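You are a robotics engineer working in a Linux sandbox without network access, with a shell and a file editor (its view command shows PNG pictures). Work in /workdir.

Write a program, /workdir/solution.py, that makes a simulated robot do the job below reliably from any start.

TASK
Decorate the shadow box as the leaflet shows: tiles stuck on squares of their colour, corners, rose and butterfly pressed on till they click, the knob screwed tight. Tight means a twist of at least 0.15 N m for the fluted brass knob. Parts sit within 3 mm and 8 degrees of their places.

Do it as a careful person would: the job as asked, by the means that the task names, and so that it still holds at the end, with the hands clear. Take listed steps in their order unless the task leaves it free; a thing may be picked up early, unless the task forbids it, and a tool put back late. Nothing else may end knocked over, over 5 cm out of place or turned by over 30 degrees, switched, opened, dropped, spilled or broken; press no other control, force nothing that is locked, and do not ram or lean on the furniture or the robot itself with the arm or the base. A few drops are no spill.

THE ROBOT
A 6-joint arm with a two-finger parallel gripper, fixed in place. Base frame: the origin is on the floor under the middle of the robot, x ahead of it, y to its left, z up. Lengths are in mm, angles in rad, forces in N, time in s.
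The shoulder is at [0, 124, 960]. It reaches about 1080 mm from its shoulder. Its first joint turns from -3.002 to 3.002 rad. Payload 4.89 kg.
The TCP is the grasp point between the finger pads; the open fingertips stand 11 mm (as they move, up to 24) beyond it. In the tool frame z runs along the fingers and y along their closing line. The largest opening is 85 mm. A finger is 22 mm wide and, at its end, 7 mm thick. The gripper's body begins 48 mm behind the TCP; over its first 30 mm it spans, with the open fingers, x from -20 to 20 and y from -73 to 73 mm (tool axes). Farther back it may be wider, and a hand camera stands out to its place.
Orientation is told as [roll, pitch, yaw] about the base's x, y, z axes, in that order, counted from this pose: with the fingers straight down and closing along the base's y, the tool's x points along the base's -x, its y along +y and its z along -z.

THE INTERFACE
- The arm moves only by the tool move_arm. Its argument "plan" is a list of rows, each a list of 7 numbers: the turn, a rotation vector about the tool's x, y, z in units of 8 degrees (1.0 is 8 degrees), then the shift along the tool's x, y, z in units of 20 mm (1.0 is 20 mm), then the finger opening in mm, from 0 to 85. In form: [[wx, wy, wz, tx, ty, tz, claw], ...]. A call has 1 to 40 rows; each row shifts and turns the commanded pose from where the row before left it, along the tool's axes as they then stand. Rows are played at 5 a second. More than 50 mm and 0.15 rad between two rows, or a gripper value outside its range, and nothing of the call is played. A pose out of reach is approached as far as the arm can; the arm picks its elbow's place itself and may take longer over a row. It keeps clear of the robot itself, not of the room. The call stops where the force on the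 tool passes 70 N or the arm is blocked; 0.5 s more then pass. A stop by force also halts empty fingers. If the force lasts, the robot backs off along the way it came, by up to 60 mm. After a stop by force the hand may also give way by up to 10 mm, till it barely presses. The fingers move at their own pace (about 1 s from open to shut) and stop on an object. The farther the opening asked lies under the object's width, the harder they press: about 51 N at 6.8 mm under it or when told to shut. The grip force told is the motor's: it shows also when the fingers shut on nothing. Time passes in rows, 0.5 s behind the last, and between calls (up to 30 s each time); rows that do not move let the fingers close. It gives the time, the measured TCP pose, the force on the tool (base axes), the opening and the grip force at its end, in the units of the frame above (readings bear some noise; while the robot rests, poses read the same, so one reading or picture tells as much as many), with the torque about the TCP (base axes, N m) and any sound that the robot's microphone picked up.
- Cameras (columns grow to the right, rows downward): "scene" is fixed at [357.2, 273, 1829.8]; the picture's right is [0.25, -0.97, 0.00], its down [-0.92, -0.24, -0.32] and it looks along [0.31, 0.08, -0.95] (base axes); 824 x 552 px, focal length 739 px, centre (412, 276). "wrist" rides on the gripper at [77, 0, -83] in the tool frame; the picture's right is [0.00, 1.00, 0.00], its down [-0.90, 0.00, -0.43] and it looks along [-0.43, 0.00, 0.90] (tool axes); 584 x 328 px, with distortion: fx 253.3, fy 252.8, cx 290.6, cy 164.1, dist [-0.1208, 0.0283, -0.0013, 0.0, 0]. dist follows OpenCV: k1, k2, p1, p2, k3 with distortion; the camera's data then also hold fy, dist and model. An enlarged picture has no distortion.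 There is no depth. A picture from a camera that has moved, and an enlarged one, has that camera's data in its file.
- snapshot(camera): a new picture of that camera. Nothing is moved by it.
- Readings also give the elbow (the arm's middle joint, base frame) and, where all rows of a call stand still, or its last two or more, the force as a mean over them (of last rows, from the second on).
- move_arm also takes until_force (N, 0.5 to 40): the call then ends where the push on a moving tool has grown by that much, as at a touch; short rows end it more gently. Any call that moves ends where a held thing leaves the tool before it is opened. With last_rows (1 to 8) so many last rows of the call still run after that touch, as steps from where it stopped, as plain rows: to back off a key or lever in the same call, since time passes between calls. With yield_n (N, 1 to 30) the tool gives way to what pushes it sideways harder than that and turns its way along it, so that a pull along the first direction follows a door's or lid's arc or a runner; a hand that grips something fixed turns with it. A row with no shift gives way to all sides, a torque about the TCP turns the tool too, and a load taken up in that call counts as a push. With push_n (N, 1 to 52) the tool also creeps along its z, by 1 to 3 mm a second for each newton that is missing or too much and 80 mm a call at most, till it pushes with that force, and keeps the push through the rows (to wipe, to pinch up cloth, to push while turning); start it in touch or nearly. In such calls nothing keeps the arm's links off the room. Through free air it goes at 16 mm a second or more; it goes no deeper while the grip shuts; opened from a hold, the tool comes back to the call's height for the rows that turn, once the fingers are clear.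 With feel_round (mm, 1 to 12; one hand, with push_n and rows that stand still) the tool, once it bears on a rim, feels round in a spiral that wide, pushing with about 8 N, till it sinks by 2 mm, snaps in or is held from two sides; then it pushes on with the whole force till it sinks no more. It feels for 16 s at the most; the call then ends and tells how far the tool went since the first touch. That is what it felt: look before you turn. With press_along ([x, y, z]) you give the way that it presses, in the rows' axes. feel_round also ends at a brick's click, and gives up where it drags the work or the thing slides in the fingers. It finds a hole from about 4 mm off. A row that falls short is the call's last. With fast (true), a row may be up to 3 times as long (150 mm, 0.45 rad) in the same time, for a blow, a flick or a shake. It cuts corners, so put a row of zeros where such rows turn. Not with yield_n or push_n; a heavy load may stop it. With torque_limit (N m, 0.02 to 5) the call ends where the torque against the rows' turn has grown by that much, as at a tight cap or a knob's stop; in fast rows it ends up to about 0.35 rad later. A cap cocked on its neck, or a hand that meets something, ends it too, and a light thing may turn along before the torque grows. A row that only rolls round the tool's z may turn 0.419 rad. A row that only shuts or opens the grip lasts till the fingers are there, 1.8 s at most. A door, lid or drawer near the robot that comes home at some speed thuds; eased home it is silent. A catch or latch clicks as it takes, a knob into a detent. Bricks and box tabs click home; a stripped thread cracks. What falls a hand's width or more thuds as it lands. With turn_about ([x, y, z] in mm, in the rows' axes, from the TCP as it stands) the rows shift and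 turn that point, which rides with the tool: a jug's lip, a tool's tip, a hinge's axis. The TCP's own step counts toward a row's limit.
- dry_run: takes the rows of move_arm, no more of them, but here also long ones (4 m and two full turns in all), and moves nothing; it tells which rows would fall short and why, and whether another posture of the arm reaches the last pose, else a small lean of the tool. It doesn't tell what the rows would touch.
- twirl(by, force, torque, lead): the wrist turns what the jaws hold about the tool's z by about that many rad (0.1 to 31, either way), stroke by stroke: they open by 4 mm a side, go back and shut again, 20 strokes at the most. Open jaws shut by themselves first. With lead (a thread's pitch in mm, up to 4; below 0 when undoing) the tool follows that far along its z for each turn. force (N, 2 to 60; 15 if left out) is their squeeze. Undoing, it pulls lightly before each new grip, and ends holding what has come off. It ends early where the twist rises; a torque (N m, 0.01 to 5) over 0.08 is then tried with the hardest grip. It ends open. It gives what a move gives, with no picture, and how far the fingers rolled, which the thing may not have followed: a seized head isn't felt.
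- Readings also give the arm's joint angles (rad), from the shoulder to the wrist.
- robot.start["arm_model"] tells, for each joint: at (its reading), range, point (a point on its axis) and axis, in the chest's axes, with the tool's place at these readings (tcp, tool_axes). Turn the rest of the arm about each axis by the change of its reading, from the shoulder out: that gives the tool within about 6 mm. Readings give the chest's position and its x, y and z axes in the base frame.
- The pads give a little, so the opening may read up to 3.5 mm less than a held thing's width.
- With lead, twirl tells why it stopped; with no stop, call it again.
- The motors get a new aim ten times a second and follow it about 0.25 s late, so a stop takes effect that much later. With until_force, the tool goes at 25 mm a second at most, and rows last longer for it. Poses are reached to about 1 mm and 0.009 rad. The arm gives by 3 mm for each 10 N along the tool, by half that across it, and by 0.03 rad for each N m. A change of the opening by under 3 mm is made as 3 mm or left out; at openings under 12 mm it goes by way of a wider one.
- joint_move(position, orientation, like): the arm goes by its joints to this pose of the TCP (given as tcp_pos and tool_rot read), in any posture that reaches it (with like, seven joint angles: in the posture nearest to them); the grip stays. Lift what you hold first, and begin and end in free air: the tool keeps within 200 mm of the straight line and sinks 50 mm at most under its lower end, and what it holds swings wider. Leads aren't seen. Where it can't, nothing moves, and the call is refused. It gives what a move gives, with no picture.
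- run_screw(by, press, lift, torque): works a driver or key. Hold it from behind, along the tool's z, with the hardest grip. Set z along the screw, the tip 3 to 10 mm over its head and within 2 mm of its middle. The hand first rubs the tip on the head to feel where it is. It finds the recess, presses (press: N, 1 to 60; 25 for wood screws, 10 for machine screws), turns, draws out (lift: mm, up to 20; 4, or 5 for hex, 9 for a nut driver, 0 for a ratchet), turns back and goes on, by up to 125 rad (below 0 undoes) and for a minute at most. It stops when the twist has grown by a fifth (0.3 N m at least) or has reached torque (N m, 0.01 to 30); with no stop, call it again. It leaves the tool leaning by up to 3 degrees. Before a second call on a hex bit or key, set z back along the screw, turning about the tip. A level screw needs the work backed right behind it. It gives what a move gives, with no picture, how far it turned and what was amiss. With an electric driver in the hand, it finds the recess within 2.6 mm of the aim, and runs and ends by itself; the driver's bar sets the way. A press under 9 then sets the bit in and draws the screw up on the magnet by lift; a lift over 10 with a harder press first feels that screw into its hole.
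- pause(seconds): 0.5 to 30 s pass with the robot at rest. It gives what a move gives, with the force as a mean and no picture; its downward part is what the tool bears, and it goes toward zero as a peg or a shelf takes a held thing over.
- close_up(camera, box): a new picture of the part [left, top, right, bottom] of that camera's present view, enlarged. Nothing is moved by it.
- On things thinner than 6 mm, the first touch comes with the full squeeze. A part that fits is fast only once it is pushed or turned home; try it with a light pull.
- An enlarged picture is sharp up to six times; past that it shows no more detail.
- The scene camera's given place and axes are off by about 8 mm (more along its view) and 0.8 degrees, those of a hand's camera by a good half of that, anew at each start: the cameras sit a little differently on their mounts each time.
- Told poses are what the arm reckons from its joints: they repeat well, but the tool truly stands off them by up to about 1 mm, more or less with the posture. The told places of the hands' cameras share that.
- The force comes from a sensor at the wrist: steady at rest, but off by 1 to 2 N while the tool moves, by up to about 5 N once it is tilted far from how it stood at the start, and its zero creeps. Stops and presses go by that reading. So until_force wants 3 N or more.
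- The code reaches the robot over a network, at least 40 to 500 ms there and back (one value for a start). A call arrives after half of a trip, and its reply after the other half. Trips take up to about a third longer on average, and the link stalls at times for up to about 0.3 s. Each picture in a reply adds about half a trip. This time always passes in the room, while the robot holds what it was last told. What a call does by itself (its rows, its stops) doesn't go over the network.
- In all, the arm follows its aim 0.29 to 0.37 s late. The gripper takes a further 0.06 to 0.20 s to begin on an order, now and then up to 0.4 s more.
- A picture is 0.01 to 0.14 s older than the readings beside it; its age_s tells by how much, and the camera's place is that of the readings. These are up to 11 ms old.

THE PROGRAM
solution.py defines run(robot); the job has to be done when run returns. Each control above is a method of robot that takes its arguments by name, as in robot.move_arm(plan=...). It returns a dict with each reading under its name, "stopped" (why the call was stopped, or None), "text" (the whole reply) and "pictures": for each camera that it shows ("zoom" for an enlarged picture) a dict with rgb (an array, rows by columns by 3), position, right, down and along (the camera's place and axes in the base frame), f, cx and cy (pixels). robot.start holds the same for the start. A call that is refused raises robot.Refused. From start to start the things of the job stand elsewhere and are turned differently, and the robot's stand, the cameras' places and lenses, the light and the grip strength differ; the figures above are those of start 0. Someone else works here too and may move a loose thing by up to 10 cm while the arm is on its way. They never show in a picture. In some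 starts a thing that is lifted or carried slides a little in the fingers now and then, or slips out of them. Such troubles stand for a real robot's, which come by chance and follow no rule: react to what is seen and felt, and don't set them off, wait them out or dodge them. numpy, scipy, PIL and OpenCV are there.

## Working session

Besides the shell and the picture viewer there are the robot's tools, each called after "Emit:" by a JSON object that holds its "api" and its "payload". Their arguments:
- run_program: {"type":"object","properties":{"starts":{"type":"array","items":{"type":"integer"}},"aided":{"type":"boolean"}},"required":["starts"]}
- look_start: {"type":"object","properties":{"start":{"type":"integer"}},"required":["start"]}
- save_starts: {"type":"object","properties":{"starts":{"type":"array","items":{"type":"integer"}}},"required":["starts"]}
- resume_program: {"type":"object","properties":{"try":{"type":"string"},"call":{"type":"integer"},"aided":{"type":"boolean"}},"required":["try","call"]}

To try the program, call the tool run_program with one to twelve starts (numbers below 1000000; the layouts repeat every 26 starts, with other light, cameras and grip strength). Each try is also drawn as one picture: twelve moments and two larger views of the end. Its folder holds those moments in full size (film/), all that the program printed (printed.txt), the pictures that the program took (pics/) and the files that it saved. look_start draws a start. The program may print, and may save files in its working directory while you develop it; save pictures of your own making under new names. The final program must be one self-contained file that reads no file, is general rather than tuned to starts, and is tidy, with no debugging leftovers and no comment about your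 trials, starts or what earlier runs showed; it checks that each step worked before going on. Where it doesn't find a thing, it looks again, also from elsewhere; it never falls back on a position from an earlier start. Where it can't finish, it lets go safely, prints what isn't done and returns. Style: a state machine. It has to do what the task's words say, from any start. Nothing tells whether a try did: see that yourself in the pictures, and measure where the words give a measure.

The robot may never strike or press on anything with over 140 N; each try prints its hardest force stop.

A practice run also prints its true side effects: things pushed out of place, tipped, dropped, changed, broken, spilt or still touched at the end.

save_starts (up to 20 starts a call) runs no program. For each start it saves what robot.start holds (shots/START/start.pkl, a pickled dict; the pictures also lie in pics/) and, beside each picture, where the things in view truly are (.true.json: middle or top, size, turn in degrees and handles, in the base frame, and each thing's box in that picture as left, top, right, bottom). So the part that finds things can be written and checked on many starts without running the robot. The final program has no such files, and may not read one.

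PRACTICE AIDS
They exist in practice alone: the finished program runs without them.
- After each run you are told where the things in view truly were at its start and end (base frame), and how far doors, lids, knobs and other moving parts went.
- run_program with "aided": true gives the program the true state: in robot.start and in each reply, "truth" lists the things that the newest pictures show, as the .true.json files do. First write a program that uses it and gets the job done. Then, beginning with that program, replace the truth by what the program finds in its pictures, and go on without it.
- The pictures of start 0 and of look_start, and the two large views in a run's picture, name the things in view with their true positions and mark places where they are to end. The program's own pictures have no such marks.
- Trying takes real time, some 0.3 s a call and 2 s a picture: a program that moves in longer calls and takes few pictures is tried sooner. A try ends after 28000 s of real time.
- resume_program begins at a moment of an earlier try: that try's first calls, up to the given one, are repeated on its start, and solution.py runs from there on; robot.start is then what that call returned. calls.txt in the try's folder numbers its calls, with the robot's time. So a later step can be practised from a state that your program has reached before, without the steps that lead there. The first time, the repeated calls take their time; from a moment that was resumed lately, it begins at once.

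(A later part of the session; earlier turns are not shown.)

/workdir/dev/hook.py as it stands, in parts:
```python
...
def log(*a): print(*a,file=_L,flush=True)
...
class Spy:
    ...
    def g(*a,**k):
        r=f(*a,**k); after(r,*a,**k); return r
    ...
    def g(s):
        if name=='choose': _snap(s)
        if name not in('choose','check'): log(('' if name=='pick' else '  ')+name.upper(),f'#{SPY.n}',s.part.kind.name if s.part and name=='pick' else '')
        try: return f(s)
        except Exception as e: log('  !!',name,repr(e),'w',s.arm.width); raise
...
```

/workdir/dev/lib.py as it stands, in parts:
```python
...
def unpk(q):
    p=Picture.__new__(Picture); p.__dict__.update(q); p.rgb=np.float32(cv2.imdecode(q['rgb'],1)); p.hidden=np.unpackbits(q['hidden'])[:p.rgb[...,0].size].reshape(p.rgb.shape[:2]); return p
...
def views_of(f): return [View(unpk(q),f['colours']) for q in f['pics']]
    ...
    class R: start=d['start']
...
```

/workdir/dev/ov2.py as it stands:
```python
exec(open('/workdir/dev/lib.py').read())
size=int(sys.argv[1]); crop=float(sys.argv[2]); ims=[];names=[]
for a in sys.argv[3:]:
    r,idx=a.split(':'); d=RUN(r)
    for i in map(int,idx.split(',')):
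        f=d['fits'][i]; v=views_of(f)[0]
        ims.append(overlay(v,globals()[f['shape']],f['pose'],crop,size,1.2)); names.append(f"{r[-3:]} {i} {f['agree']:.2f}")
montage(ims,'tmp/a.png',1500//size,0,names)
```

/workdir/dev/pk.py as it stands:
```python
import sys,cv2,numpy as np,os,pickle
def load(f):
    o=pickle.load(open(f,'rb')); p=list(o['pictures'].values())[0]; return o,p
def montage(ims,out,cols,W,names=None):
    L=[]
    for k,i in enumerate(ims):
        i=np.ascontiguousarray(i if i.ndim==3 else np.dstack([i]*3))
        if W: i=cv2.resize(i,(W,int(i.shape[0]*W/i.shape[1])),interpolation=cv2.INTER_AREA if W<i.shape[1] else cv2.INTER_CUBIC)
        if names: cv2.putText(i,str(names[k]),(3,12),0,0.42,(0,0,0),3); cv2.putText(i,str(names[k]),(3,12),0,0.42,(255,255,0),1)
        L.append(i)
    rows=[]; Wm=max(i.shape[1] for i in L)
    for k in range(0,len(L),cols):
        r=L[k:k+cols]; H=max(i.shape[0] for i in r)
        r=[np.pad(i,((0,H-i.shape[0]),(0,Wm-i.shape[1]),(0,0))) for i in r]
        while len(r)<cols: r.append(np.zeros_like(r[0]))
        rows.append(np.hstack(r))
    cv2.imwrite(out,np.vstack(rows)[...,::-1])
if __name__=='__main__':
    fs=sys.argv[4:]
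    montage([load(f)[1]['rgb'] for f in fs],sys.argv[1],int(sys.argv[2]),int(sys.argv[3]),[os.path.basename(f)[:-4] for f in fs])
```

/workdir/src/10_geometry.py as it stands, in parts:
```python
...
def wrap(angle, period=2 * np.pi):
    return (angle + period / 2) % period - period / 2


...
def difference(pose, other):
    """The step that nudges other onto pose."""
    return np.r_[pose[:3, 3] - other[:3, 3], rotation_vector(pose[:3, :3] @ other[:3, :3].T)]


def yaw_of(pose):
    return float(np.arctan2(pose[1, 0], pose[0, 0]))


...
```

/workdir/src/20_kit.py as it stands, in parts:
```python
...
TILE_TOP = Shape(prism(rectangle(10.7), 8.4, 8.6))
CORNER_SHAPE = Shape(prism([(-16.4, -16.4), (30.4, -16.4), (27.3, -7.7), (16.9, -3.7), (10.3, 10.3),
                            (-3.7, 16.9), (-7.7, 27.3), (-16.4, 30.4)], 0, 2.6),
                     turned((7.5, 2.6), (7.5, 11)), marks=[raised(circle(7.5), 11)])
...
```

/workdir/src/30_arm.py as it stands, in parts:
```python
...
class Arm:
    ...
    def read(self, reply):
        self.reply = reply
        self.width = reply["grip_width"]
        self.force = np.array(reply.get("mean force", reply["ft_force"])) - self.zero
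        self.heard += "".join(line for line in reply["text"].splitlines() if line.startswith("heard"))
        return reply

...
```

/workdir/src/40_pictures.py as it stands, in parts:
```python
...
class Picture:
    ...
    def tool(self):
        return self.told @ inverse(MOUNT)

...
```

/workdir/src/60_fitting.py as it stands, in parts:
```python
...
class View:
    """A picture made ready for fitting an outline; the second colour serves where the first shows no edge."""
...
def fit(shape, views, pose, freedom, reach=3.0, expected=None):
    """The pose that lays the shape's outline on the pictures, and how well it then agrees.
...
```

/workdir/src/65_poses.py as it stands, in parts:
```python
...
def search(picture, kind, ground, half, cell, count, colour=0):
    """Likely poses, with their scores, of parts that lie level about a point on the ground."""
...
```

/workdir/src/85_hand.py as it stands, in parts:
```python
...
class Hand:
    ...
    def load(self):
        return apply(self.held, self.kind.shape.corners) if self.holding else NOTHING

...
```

```bash
cd /workdir; grep -n -B12 -A16 -m1 'did not get there' runs/024_start130/log.txt | grep -v "survey #" | cut -c1-200; grep -B9 -A3 -m1 'does not sit' runs/024_start138/log.txt | cut -c1-200; head -8 runs/024_start132/log.txt | cut -c1-200
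```

```text
148-   took w 22.1 [-8.87  0.   27.07]
149-  AIM #352 
150-  LAY_DOWN #352 
151-PICK #356 pink tile
152-   locate[43] #360 pink tile agree 0.97 [665.2 -77.4 729.9] tilt 0.0 | truth d [ 0.16  0.56 -0.64] yaw -89.9 tilt 0
153-   grasp lean 0 tooltilt 0 roll 0.2 slack 320 opening 31 [ 0.   0.  25.6]
154-   fit[44] #362 TILE_TOP agree 0.95 d(tool) [ 0.28 -0.19  0.  ] [ 0.  -0.  -0.3] | truth d [-0.18  0.54 -0.64] yaw 0.4 tilt 0
155-   took w 22.1 [-0.1   0.   25.18]
156-  AIM #367 
157-   fit[45] #369 BOX_TOP agree 0.76 d(tool) [-0.59 -0.46 -0.  ] [-0.  0.  0.] | truth d [-0.25  1.31  7.69] yaw -0.2 tilt 0
158-   fit[46] #370 TILE_SHAPE agree 1.00 d(tool) [-0.07 -0.   -0.  ] [ 0. -0.  0.] | truth d [0.4  0.89 0.29] yaw -89.2 tilt 0
159-  FASTEN #370 
160:  !! fasten Setback('the arm did not get there (it fell short)') w 22.1
161-  RECOVER #372 
162-  !! recover Setback('the arm did not get there (it fell short)') w 22.1
163-  RECOVER #374 
164-  LAY_DOWN #376 
165-PICK #380 pink tile
166-   locate[47] #384 pink tile agree 0.99 [664.4 571.7 738.1] tilt 0.0 | truth d [-0.61  0.71  0.62] yaw -179.8 tilt 0
167-   grasp lean 0 tooltilt 0 roll 0.6 slack 95 opening 31 [ 0.   0.  25.6]
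168-   fit[48] #386 TILE_TOP agree 0.98 d(tool) [ 0.34 -0.13 -0.  ] [-0.  -0.  -0.1] | truth d [-0.95  0.59  0.62] yaw 0.3 tilt 0
169-   took w 22.1 [ 0.52  0.   25.87]
170-  AIM #391 
171-   fit[49] #393 BOX_TOP agree 0.75 d(tool) [0.32 0.18 0.  ] [ 0.  -0.  -0.1] | truth d [-0.57  1.5   7.69] yaw -0.1 tilt 0
172-   fit[50] #394 TILE_SHAPE agree 1.00 d(tool) [-0.48 -0.    0.  ] [-0.  0. -0.] | truth d [0.2  0.08 0.28] yaw 179.8 tilt 0
173-  FASTEN #394 
174-  !! fasten Setback('the arm did not get there (it fell short)') w 22.1
175-  RECOVER #396 
176-  !! recover Setback('the arm did not get there (it fell short)') w 22.1
  AIM #336 
   fit[47] #338 BOX_TOP agree 0.86 d(tool) [ 0.01 -0.43  0.  ] [0.  0.  0.1] | truth d [-0.49  0.77  7.67] yaw -0.2 tilt 0
   fit[48] #339 TILE_SHAPE agree 1.00 d(tool) [-0.29 -0.    0.  ] [ 0. -0. -0.] | truth d [-1.35  0.3   0.57] yaw 90.0 tilt 0
  FASTEN #339 
   put_on [0.04 0.12 0.44] F [-0.97 -1.03  5.37]
  PRESS #346 
   bear 15.0 [-2.92 -1.99 13.23] z 798.3
   press_on -0.19
   fit[49] #355 TILE_SHAPE agree 0.61 d(tool) [-2.61  0.9   0.02] [ 0.  -0.   0.3] | truth d [ 1.99 -0.51 -0.78] yaw 89.5 tilt 0
  !! check Setback('the teal tile does not sit in its place') w 69.8
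  RECOVER #355 
   survey #359 keyh(137,331)0.85 butt(-14,327)0.85 knob(5,422)0.84 corn(-106,343)0.76 corn(-112,432)0.75 corn(-107,270)0.71 rose(45,254)0.70 corn(-104,213)0.59 corn(77,-228)0.49 corn(-100,-219)0.48 co
  SEARCH #359 
  FIND_BOX #0 
   boards 0.39 [563.59 648.22 738.  ] 2.3
   calibrate 5 [-0.99  1.79  4.16] [563.51 370.19 765.37] yaw -87.58 rms 0.09
   boards 0.29 [ 585.77 1062.96  737.37] 0.3
   boards 0.64 [570.32 408.8  737.37] 2.3
  !! find_box Setback('the boards do not show') w 85.1
  RECOVER #17 
  FIND_BOX #17 
```

```bash
cd /workdir; python3 dev/ov2.py 300 1.6 024_start138:49,44 024_start130:4,14,19; cat > dev/t10.py <<'E'
exec(open('/workdir/dev/lib.py').read())
from multiprocessing import Pool
def one(r):
    d=pickle.load(open(r+'/data.pkl','rb')); F=d['fits']; out=[]
    for i,f in enumerate(F):
        if f['shape']=='TILE_SHAPE' and F[i-1]['shape']=='TILE_SHAPE' and f['truth'] and F[i-2]['truth'] and abs(f['truth']['centre'][2]-f['guess'][2,3]-4.5)<3:
            bias=(F[i-2]['pose'][:3,3]-F[i-2]['truth']['centre'])[:2]
            true=np.array(f['truth']['centre'][:2])+bias
            v=View(unpk(f['pics'][0]),(f['colours'][0]+' top',)); p,a=fit(TILE_TOP,[v],f['guess'],f['freedom'],2.0)
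            out.append((int(r[-3:]),i,np.linalg.norm(f['guess'][:2,3]-true),np.linalg.norm(f['pose'][:2,3]-true),f['agree'],np.linalg.norm(p[:2,3]-true),a))
    return out
o=np.array(sum(Pool(8).map(one,sorted(glob.glob('runs/024*'))),[]))
print(len(o)); print(np.percentile(o[:,2:],[0,5,50,95,100],axis=0)); print(o[(o[:,3]>1.3)|(o[:,5]>1.3)])
E
nproc; time python3 dev/t10.py
```

```text
2
116
[[0.03 0.12 0.4  0.07 0.4 ]
 [0.09 0.19 0.51 0.19 0.6 ]
 [0.85 0.78 0.79 0.73 0.86]
 [1.81 1.4  1.   1.29 0.99]
 [4.43 2.79 1.   4.06 1.  ]]
[[130.     4.     1.64   1.13   0.86   1.41   0.74]
 [130.    29.     3.83   1.26   0.54   4.06   0.4 ]
 [132.     4.     1.64   1.26   0.89   1.38   0.89]
 [132.    39.     0.89   1.64   0.6    1.36   0.75]
 [133.    41.     1.25   1.05   0.81   1.39   0.98]
 [133.    46.     1.3    1.52   0.74   1.53   0.6 ]
 [137.     4.     0.29   1.31   0.79   0.96   0.8 ]
 [138.    49.     0.05   2.79   0.61   0.89   0.96]
 [139.     9.     0.1    1.54   0.63   0.38   0.77]
 [140.    40.     0.16   1.33   0.85   0.82   0.85]
 [140.    47.     0.28   1.36   0.63   0.97   0.9 ]
 [142.     9.     0.69   1.64   0.76   0.83   0.96]
 [144.    24.     1.17   1.62   0.62   0.81   0.83]]
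real	0m3.745s
user	0m6.486s
sys	0m0.555s
```

View /workdir/tmp/a.png

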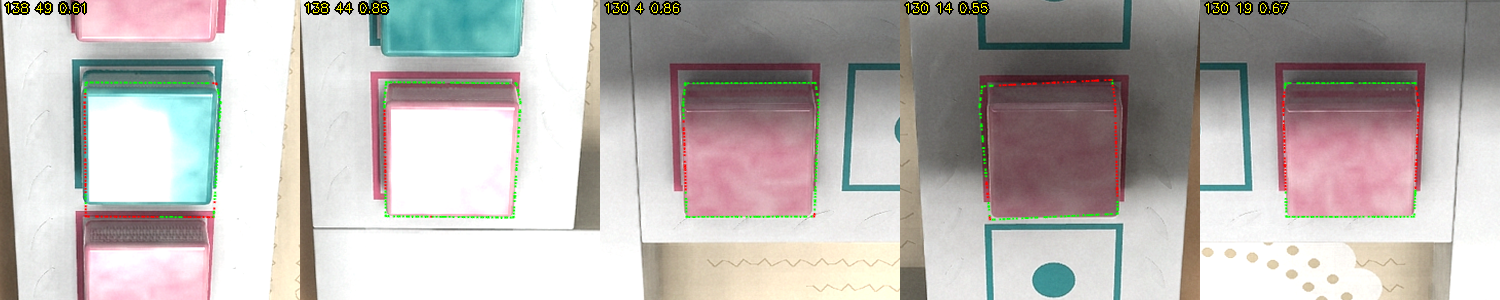

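```bash
cd /workdir; grep -B6 'fit\[38\]' runs/024_start140/log.txt | cut -c1-170 | head -5; cat > dev/t11.py <<'E'
exec(open('/workdir/dev/lib.py').read())
from multiprocessing import Pool
import re
def one(r):
    d=pickle.load(open(r+'/data.pkl','rb')); F=d['fits']; out=[]; L=open(r+'/log.txt').read()
    for i,f in enumerate(F):
        if i and F[i-1]['shape'] in('BOX_TOP','PIN') and f['shape'] not in('BOX_TOP','PIN') and 'kind' not in f:
            m=re.search(r'fit\[%d\].*\n.*\n(?:   #.*\n)*   put_on \[([^\]]*)\]'%i,L); z=float(m.group(1).split()[2]) if m else np.nan
            v=views_of(f); sh=globals()[f['shape']]; R=v[0].picture.tool[:3,:3]
            p,a=fit(sh,v,f['guess'],np.vstack([f['freedom'],np.r_[R[:,2]*4,0,0,0]]),2.0); e=difference(p,f['guess'])[:3]@R
            out.append((f['shape'],int(r[-3:]),i,z,e[2],e[0],a,f['agree']))
    return out
o=sum(Pool(2).map(one,sorted(glob.glob('runs/%s*'%sys.argv[1]))),[])
for s in sorted({x[0] for x in o}):
    a=np.array([x[1:] for x in o if x[0]==s]); print(s,len(a),'touch,dz,dx,agree,old'); print(np.nanpercentile(a[:,2:],[0,10,50,90,100],axis=0).T)
    if s=='TILE_SHAPE': print(a[((a[:,2]>1.4)&(a[:,2]<6))|(abs(a[:,3])>1.5)|(a[:,5]<0.9)])
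E
time python3 dev/t11.py 024
```

```text
PICK #259 teal tile
   locate[36] #263 teal tile agree 0.83 [455.8 113.2 738.4] tilt 29.2 | truth d [-0.45  0.06  2.3 ] yaw 84.8 tilt 26
   grasp lean 10 tooltilt 24 roll -1.2 slack 579 opening 31 [ 3.94 -0.   28.09]
   fit[37] #265 TILE_TOP agree 0.72 d(tool) [ 1.1   1.03 -0.19] [ 0.2 -0.   1. ] | truth d [-1.78 -0.68  2.24] yaw -6.2 tilt 26
   took w 22.1 [ 4.14  0.   28.58]
BUTTERFLY_SHAPE 3 touch,dz,dx,agree,old
[[ 0.21  0.25  0.41  0.68  0.75]
 [-0.55 -0.37  0.33  0.57  0.63]
 [-0.17 -0.17 -0.17  0.13  0.2 ]
 [ 0.79  0.79  0.8   0.85  0.86]
 [ 0.79  0.79  0.8   0.86  0.88]]
CORNER_SHAPE 36 touch,dz,dx,agree,old
[[ 0.58  1.18  1.9   2.34  3.08]
 [ 0.    0.06  0.9   1.41  2.12]
 [-2.23 -0.98 -0.3   0.32  0.84]
 [ 0.82  0.86  0.9   0.96  0.98]
 [ 0.77  0.82  0.91  0.96  0.98]]
KNOB_SHAPE 8 touch,dz,dx,agree,old
[[ 7.67  7.88  8.1   8.3   8.35]
 [ 1.48  1.65  2.14  2.43  2.48]
 [-1.57 -1.44 -1.28 -0.87 -0.52]
 [ 0.81  0.81  0.86  0.89  0.91]
 [ 0.6   0.63  0.69  0.75  0.8 ]]
ROSE_SHAPE 3 touch,dz,dx,agree,old
[[ 1.69  1.69  1.71  2.02  2.1 ]
 [ 0.54  0.64  1.05  1.26  1.31]
 [-2.09 -2.06 -1.94 -1.84 -1.81]
 [ 0.88  0.88  0.89  0.93  0.93]
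 [ 0.86  0.87  0.89  0.91  0.91]]
TILE_SHAPE 126 touch,dz,dx,agree,old
[[-1.3  -0.11  0.43  1.23  8.4 ]
 [-0.77  0.09  0.98  1.9   3.99]
 [-2.17 -1.44 -0.65 -0.13  0.63]
 [ 0.61  0.99  1.    1.    1.  ]
 [ 0.61  0.97  1.    1.    1.  ]]
[[130.     3.     3.29   3.27  -0.45   0.99   0.88]
 [130.     8.     1.7    0.36  -0.46   1.     1.  ]
 [130.    18.     3.29   3.56  -0.14   0.99   0.85]
 [130.    28.     7.01   2.    -0.15   1.     1.  ]
 [132.    18.     0.56   1.59  -0.79   1.     1.  ]
 [132.    23.     0.11   1.68  -1.02   1.     1.  ]
 [132.    43.     1.52   0.16  -0.29   1.     1.  ]
 [134.    10.     2.19   3.99  -2.03   1.     0.75]
 [134.    25.     1.59   1.94  -0.85   1.     1.  ]
 [134.    35.     2.07   3.85  -1.3    1.     0.77]
 [135.     8.     1.     2.64  -1.38   1.     0.96]
 [135.    13.     0.41   1.98  -1.58   1.     0.99]
 [135.    23.     0.71   2.43  -1.23   1.     1.  ]
 [135.    28.     0.86   2.36  -1.21   1.     1.  ]
 [135.    43.    -0.23   0.85  -0.79   0.61   0.61]
 [135.    48.     0.71   2.13  -1.64   1.     1.  ]
 [136.    19.     0.04   1.53  -1.45   1.     1.  ]
 [136.    24.     0.34   0.92  -0.75   0.9    0.88]
 [137.     3.     1.03   1.73  -1.46   1.     1.  ]
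 [139.     3.     0.44   1.56  -0.64   1.     1.  ]
 [139.    13.     0.54   1.88  -0.91   1.     1.  ]
 [139.    28.    -0.11   1.58  -1.26   1.     1.  ]
 [139.    33.     0.23   1.77  -1.85   1.     1.  ]
 [139.    38.    -0.23   1.61  -1.23   1.     1.  ]
 [140.    39.     4.16   0.1   -0.16   0.88   0.87]
 [142.    28.     0.34   1.91  -1.26   1.     1.  ]
 [142.    45.     0.07   1.67  -0.89   1.     1.  ]
 [144.     8.     0.18   1.88  -1.43   1.     0.99]
 [144.    23.     0.22   1.6   -1.17   1.     0.99]
 [144.    35.     0.63   1.72  -0.86   0.99   1.  ]
 [144.    40.     2.74   3.48  -0.65   0.96   0.81]
 [144.    45.    -0.96  -0.71  -0.96   0.84   0.86]]
TRIM_SHAPE 8 touch,dz,dx,agree,old
[[-0.36 -0.27  0.41  2.57  6.39]
 [-0.05  0.09  0.32  0.84  1.16]
 [-0.61 -0.55 -0.04  0.14  0.17]
 [ 0.96  0.96  0.97  0.98  0.99]
 [ 0.93  0.95  0.96  0.97  0.98]]
real	0m5.381s
user	0m9.554s
sys	0m0.351s
```

```bash
cd /workdir; grep -A12 'locate\[82\]' runs/024_start132/log.txt | cut -c1-180; grep -h SCORE runs/024*/log.txt | cut -c1-260;  python3 dev/ov2.py 370 1.2 024_start132:86,87 024_start135:43 024_start140:39
```

```text
   locate[82] #593 keyhole trim agree 0.86 [569.5  89.7 738.6] tilt 0.0 | truth d [ 1.45 -0.27 -1.43] yaw -0.4 tilt 0
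   grasp lean 0 tooltilt 0 roll 0.4 slack 415 opening 39 [ 0.    0.   24.93]
   fit[83] #595 TRIM_SHAPE agree 0.97 d(tool) [ 0.25 -0.63 -0.  ] [ 0.   0.  -0.2] | truth d [ 0.94 -0.71 -1.43] yaw -0.2 tilt 0
   took w 30.1 [ 0.12  0.   24.8 ]
  AIM #600 
   fit[84] #602 BOX_TOP agree 0.72 d(tool) [ 0.09  0.12 -0.  ] [ 0.  -0.  -0.1] | truth d [ 0.68 -0.73  7.31] yaw 0.4 tilt 0
   fit[85] #603 PIN agree 1.00 d(tool) [-0.1 -0.1  0. ] [-0.  0.  0.] 
   fit[86] #604 TRIM_SHAPE agree 0.96 d(tool) [-0.37 -0.23 -0.  ] [-0.   0.   0.1] | truth d [ 1.21 -0.16 -1.36] yaw 0.2 tilt 0
  FASTEN #604 
   put_on [-0.05  0.28  6.39] F [-0.19 -0.3   0.73]
   fit[87] #622 TRIM_SHAPE agree 0.99 d(tool) [-0.3  -0.45 -0.  ] [ 0.   0.  -0.4] | truth d [ 1.12 -0.02 -1.64] yaw -0.2 tilt 0
PICK #622 knob
   locate[88] #626 knob agree 0.89 [570.7 557.7 737.4] tilt 0.0 
SCORE teal 80.8/-0/0 pink 60.2/-0/0 teal 60.3/-0/0 pink 1.0/-0/0 teal 0.9/-0/0 pink 11.7/-1/1 teal 4.4/-0/0 pink 70.6/-1/1 teal 0.5/-0/0 pink 130.5/-1/1 corn 122.4/-33/0 corn 320.9/57/0 corn 360.5/147/0 corn 204.8/-123/0 keyh 295.6/-2/0
SCORE teal 1.4/0/0 pink 0.9/1/0 teal 1.5/1/0 pink 0.8/0/0 teal 0.7/0/0 pink 1.2/0/0 teal 1.6/0/0 pink 1.7/0/0 teal 0.9/0/0 pink 1.4/1/0 corn 1.4/0/0 corn 0.7/1/0 corn 0.7/4/0 corn 1.4/-1/0 keyh 1.1/0/0
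SCORE teal 0.8/-0/0 pink 0.6/-0/0 teal 0.9/-0/0 pink 0.6/-0/0 teal 0.6/-0/0 pink 1.1/-0/0 teal 0.6/-0/0 pink 0.6/-0/0 teal 0.6/-0/0 pink 0.6/-0/0 corn 0.9/-1/0 corn 0.6/1/0 corn 0.9/2/0 corn 0.9/-1/0 keyh 1.0/-0/0
SCORE teal 0.6/0/0 pink 1.6/0/0 teal 1.3/-1/0 pink 0.5/0/0 teal 1.0/0/0 pink 0.5/0/0 teal 1.1/0/0 pink 0.7/0/0 teal 0.6/0/0 pink 0.8/0/0 corn 0.7/-1/0 corn 0.7/1/0 corn 0.7/0/0 corn 0.7/0/0 keyh 1.4/0/0
SCORE teal 0.6/0/0 pink 0.6/0/0 teal 0.6/0/0 pink 0.6/0/0 teal 0.9/0/0 pink 1.0/0/0 teal 1.1/0/0 pink 1.7/0/0 teal 0.6/0/0 pink 0.9/0/0 corn 0.6/-1/0 corn 0.9/5/0 corn 0.6/1/0 corn 0.6/0/0 keyh 1.0/0/0
SCORE teal 0.9/-0/0 pink 1.1/-0/0 teal 0.5/-0/0 pink 1.7/-1/0 teal 1.3/-0/0 pink 1.3/-1/0 teal 1.1/-0/0 pink 1.1/-0/0 teal 59.8/-0/0 pink 1.7/-0/0 corn 102.6/-36/0 corn 304.1/54/0 corn 364.2/144/0 corn 225.1/-126/0 keyh 344.1/-57/7
SCORE teal 1.5/-0/0 pink 1.2/-0/0 teal 0.8/1/0 pink 0.8/-0/0 teal 0.8/1/0 pink 0.8/1/0 teal 1.6/1/0 pink 59.2/-0/0 teal 0.9/-0/0 pink 1.6/-0/0 corn 93.4/-81/15 corn 293.9/9/15 corn 361.6/99/15 corn 181.7/-1/0 keyh 268.4/-1/0
SCORE teal 0.8/-0/0 pink 1.0/-0/0 teal 1.2/-0/0 pink 1.0/-0/0 teal 1.6/-0/0 pink 1.2/-0/0 teal 0.5/-1/0 pink 0.8/-0/0 teal 0.5/-0/0 pink 0.8/-0/0 corn 0.6/-1/0 corn 0.6/1/0 corn 0.6/2/0 corn 0.6/-0/0 keyh 1.1/-0/0
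SCORE teal 1.6/0/0 pink 0.8/-1/0 teal 0.6/0/0 pink 1.1/0/0 teal 1.2/0/0 pink 2.1/0/0 teal 1.1/0/0 pink 0.6/-1/0 teal 1.2/-1/0 pink 1.1/0/0 corn 0.7/-1/0 corn 0.7/4/0 corn 0.8/-1/0 corn 0.8/-1/0 keyh 1.0/0/0
SCORE teal 1.7/1/0 pink 1.1/1/0 teal 0.8/-0/0 pink 1.1/1/0 teal 0.9/-0/0 pink 1.1/1/0 teal 1.3/1/0 pink 0.7/-0/0 teal 1.5/-0/0 pink 1.2/1/0 corn 0.8/4/0 corn 1.0/1/0 corn 0.9/2/0 corn 0.7/1/0 keyh 1.2/-0/0
SCORE teal 0.9/-0/0 pink 0.5/-0/0 teal 0.5/-0/0 pink 0.9/1/0 teal 0.7/-0/0 pink 0.7/-1/0 teal 0.8/-0/0 pink 0.5/-0/0 teal 1.2/-0/0 pink 0.9/-0/0 corn 0.8/-0/0 corn 1.2/1/0 corn 0.8/-0/0 corn 0.8/-1/0 keyh 312.5/-160/0
SCORE teal 1.6/-0/0 pink 1.4/-0/0 teal 1.2/-0/0 pink 1.2/1/0 teal 0.7/1/0 pink 1.6/-0/0 teal 1.4/1/0 pink 0.6/-0/0 teal 0.9/-0/0 pink 0.8/1/0 corn 0.7/-0/0 corn 0.7/-0/0 corn 1.0/1/0 corn 0.9/1/0 keyh 1.2/1/0
```

View /workdir/tmp/a.png

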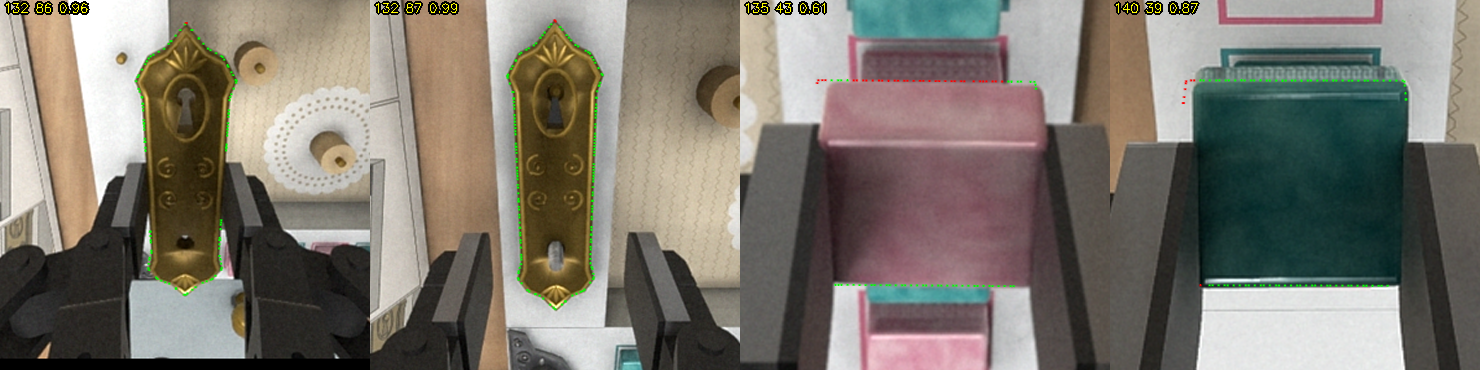

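```bash
cd /workdir; python3 - <<'E'
import glob,re
for r in sorted(glob.glob('runs/024*')):
    L=open(r+'/log.txt').read().split('\n')
    for i,l in enumerate(L):
        if 'CORNER_SHAPE' in l and L[i+1].startswith('PICK'):
            y=float(re.findall(r'\[([^\]]*)\]',l)[2].split()[2])
            if abs(y)>2.8:
                j=max(k for k in range(i) if 'FASTEN' in L[k]); print(r[-3:]); print('\n'.join(x[:150] for x in L[j-1:i+1] if 'FASTEN' not in x))
E
```

```text
135
   fit[68] #469 CORNER_SHAPE agree 0.88 d(tool) [0.31 1.92 0.  ] [ 0.   0.  -3.5] | truth d [-2.41  2.79  0.6 ] yaw 4.6 tilt 0
   put_on [-0.3   0.84  2.32] F [-0.58 -0.46  5.34]
   bear 16.0 [-1.11  0.87 15.  ] z 797.0
   bear 30.0 [-4.33  0.16 27.49] z 796.9
   #481 move_arm {} z795.7 F [-7.9, -0.33, 35.91] M [0.02, 0.11, 0.05] w 14.7 heard: snap
   bear 42.0 [-4.74 -2.67 37.91] z 795.0
   fit[69] #488 CORNER_SHAPE agree 0.94 d(tool) [0.   0.47 0.  ] [ 0.  -0.   4.2] | truth d [-1.72  2.18 -0.79] yaw 0.9 tilt 0
139
   fit[60] #414 CORNER_SHAPE agree 0.81 d(tool) [0.49 1.65 0.  ] [ 0.  -0.  -2.6] | truth d [-1.88  2.49  0.84] yaw 4.2 tilt 1
   put_on [-0.03  0.65  2.62] F [-1.03  0.13  6.01]
   bear 16.0 [-2.88 -0.83 14.  ] z 796.4
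   #423 move_arm {} z795.6 F [-2.9, -0.73, 26.37] M [-0.05, 0.07, 0.0] w 14.8 heard: snap
   bear 30.0 [-2.69 -0.92 28.56] z 795.4
   fit[61] #429 CORNER_SHAPE agree 0.90 d(tool) [-0.12  1.1   0.  ] [ 0.  -0.   4.1] | truth d [-1.12  2.1  -0.53] yaw 0.3 tilt 0
```

```bash
cd /workdir; python3 dev/ov2.py 500 1.15 024_start135:68,69 024_start139:60; grep -h -B1 FASTEN runs/024*/log.txt | grep CORNER | sed 's/.*agree//' | awk '{print $1, $(NF-2)}' | tr '\n' ';'
```

```text
0.90 0.9;0.88 0.3;0.91 3.5;0.93 -0.8;0.96 -1.1;0.96 0.0;0.89 2.5;0.94 -0.2;0.94 -0.7;0.89 1.8;0.88 0.7;0.91 -0.0;0.88 -0.3;0.88 -0.2;0.88 4.6;0.78 1.1;0.96 -0.8;0.90 0.3;0.92 1.1;0.77 0.1;0.91 0.1;0.81 4.2;0.93 -0.4;0.91 -0.7;0.92 2.8;0.91 0.1;0.89 0.7;0.98 1.0;0.97 -0.2;0.89 -1.1;0.81 -0.6;0.83 0.7;0.93 -0.4;0.96 0.7;0.95 0.2;0.86 0.9;
```

View /workdir/tmp/a.png

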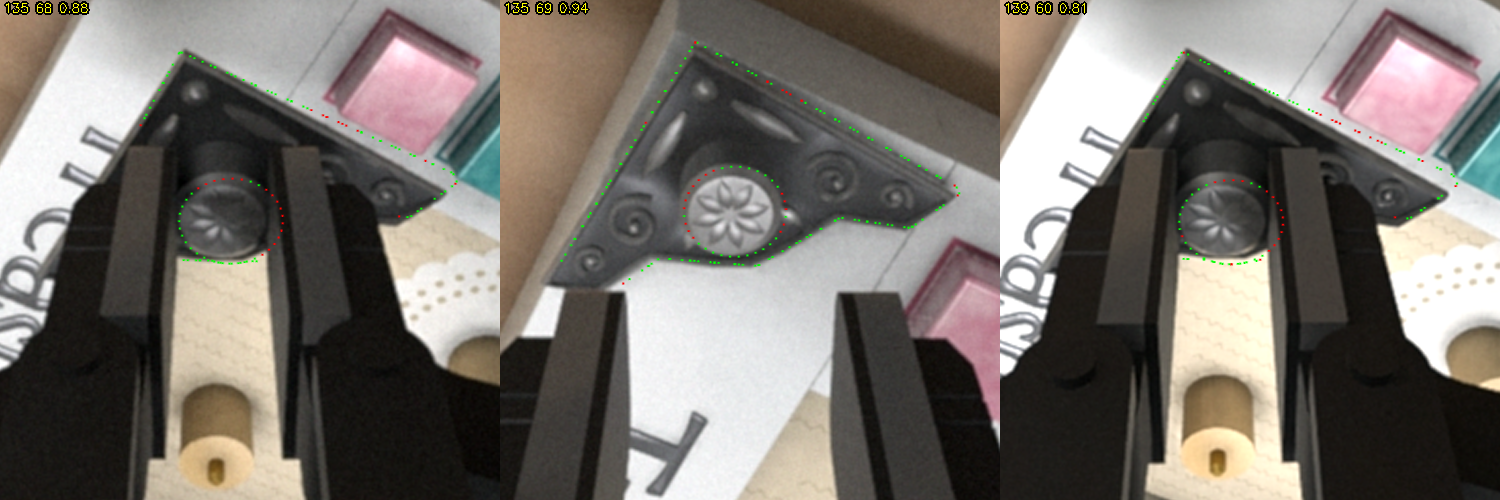

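```bash
cd /workdir; cat > dev/t12.py <<'E'
exec(open('/workdir/dev/lib.py').read())
from multiprocessing import Pool
def one(r):
    d=pickle.load(open(r+'/data.pkl','rb')); F=d['fits']; out=[]
    for i,f in enumerate(F):
        if i and F[i-1]['shape'] in('PIN',) and f['shape']=='CORNER_SHAPE' and f['truth']:
            p=unpk(f['pics'][0]); R=p.tool[:3,:3]; g=f['guess']; row=[np.degrees(wrap(yaw_of(g)-np.radians(f['truth']['yaw']))),np.degrees(wrap(yaw_of(f['pose'])-np.radians(f['truth']['yaw'])))]
            fr=np.array([np.r_[R[:,0]*2,0,0,0],np.r_[R[:,1]*0.1,0,0,0],np.r_[R[:,2]*1,0,0,0],np.r_[0,0,0,g[:3,2]*0.1]])
            for cols,reach in ((('pewter','dark'),2),(('dark',),2),(('dark',),1)):
                q,a=fit(CORNER_SHAPE,[View(p,cols)],g,fr,reach); row+=[np.degrees(wrap(yaw_of(q)-np.radians(f['truth']['yaw']))),a]
            out.append(row+list(difference(q,g)[:3]@R))
    return out
o=np.array(sum(Pool(2).map(one,sorted(glob.glob('runs/024*'))),[]))
print(np.percentile(o,[0,10,50,90,100],axis=0))
E
python3 dev/t12.py
```

```text
[[-2.02 -1.14 -2.17  0.73 -2.77  0.47 -3.06  0.4  -1.68 -0.02 -0.7 ]
 [-0.71 -0.77 -0.9   0.8  -1.52  0.53 -1.1   0.51 -0.72 -0.01 -0.2 ]
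 [ 0.33  0.14 -0.2   0.88 -0.1   0.78 -0.08  0.78  0.05  0.    0.22]
 [ 1.26  2.66  0.49  0.94  1.42  0.93  1.33  0.93  0.64  0.03  0.6 ]
 [ 2.35  4.58  1.99  0.97  2.37  0.96  2.92  0.97  1.22  0.05  0.82]]
```

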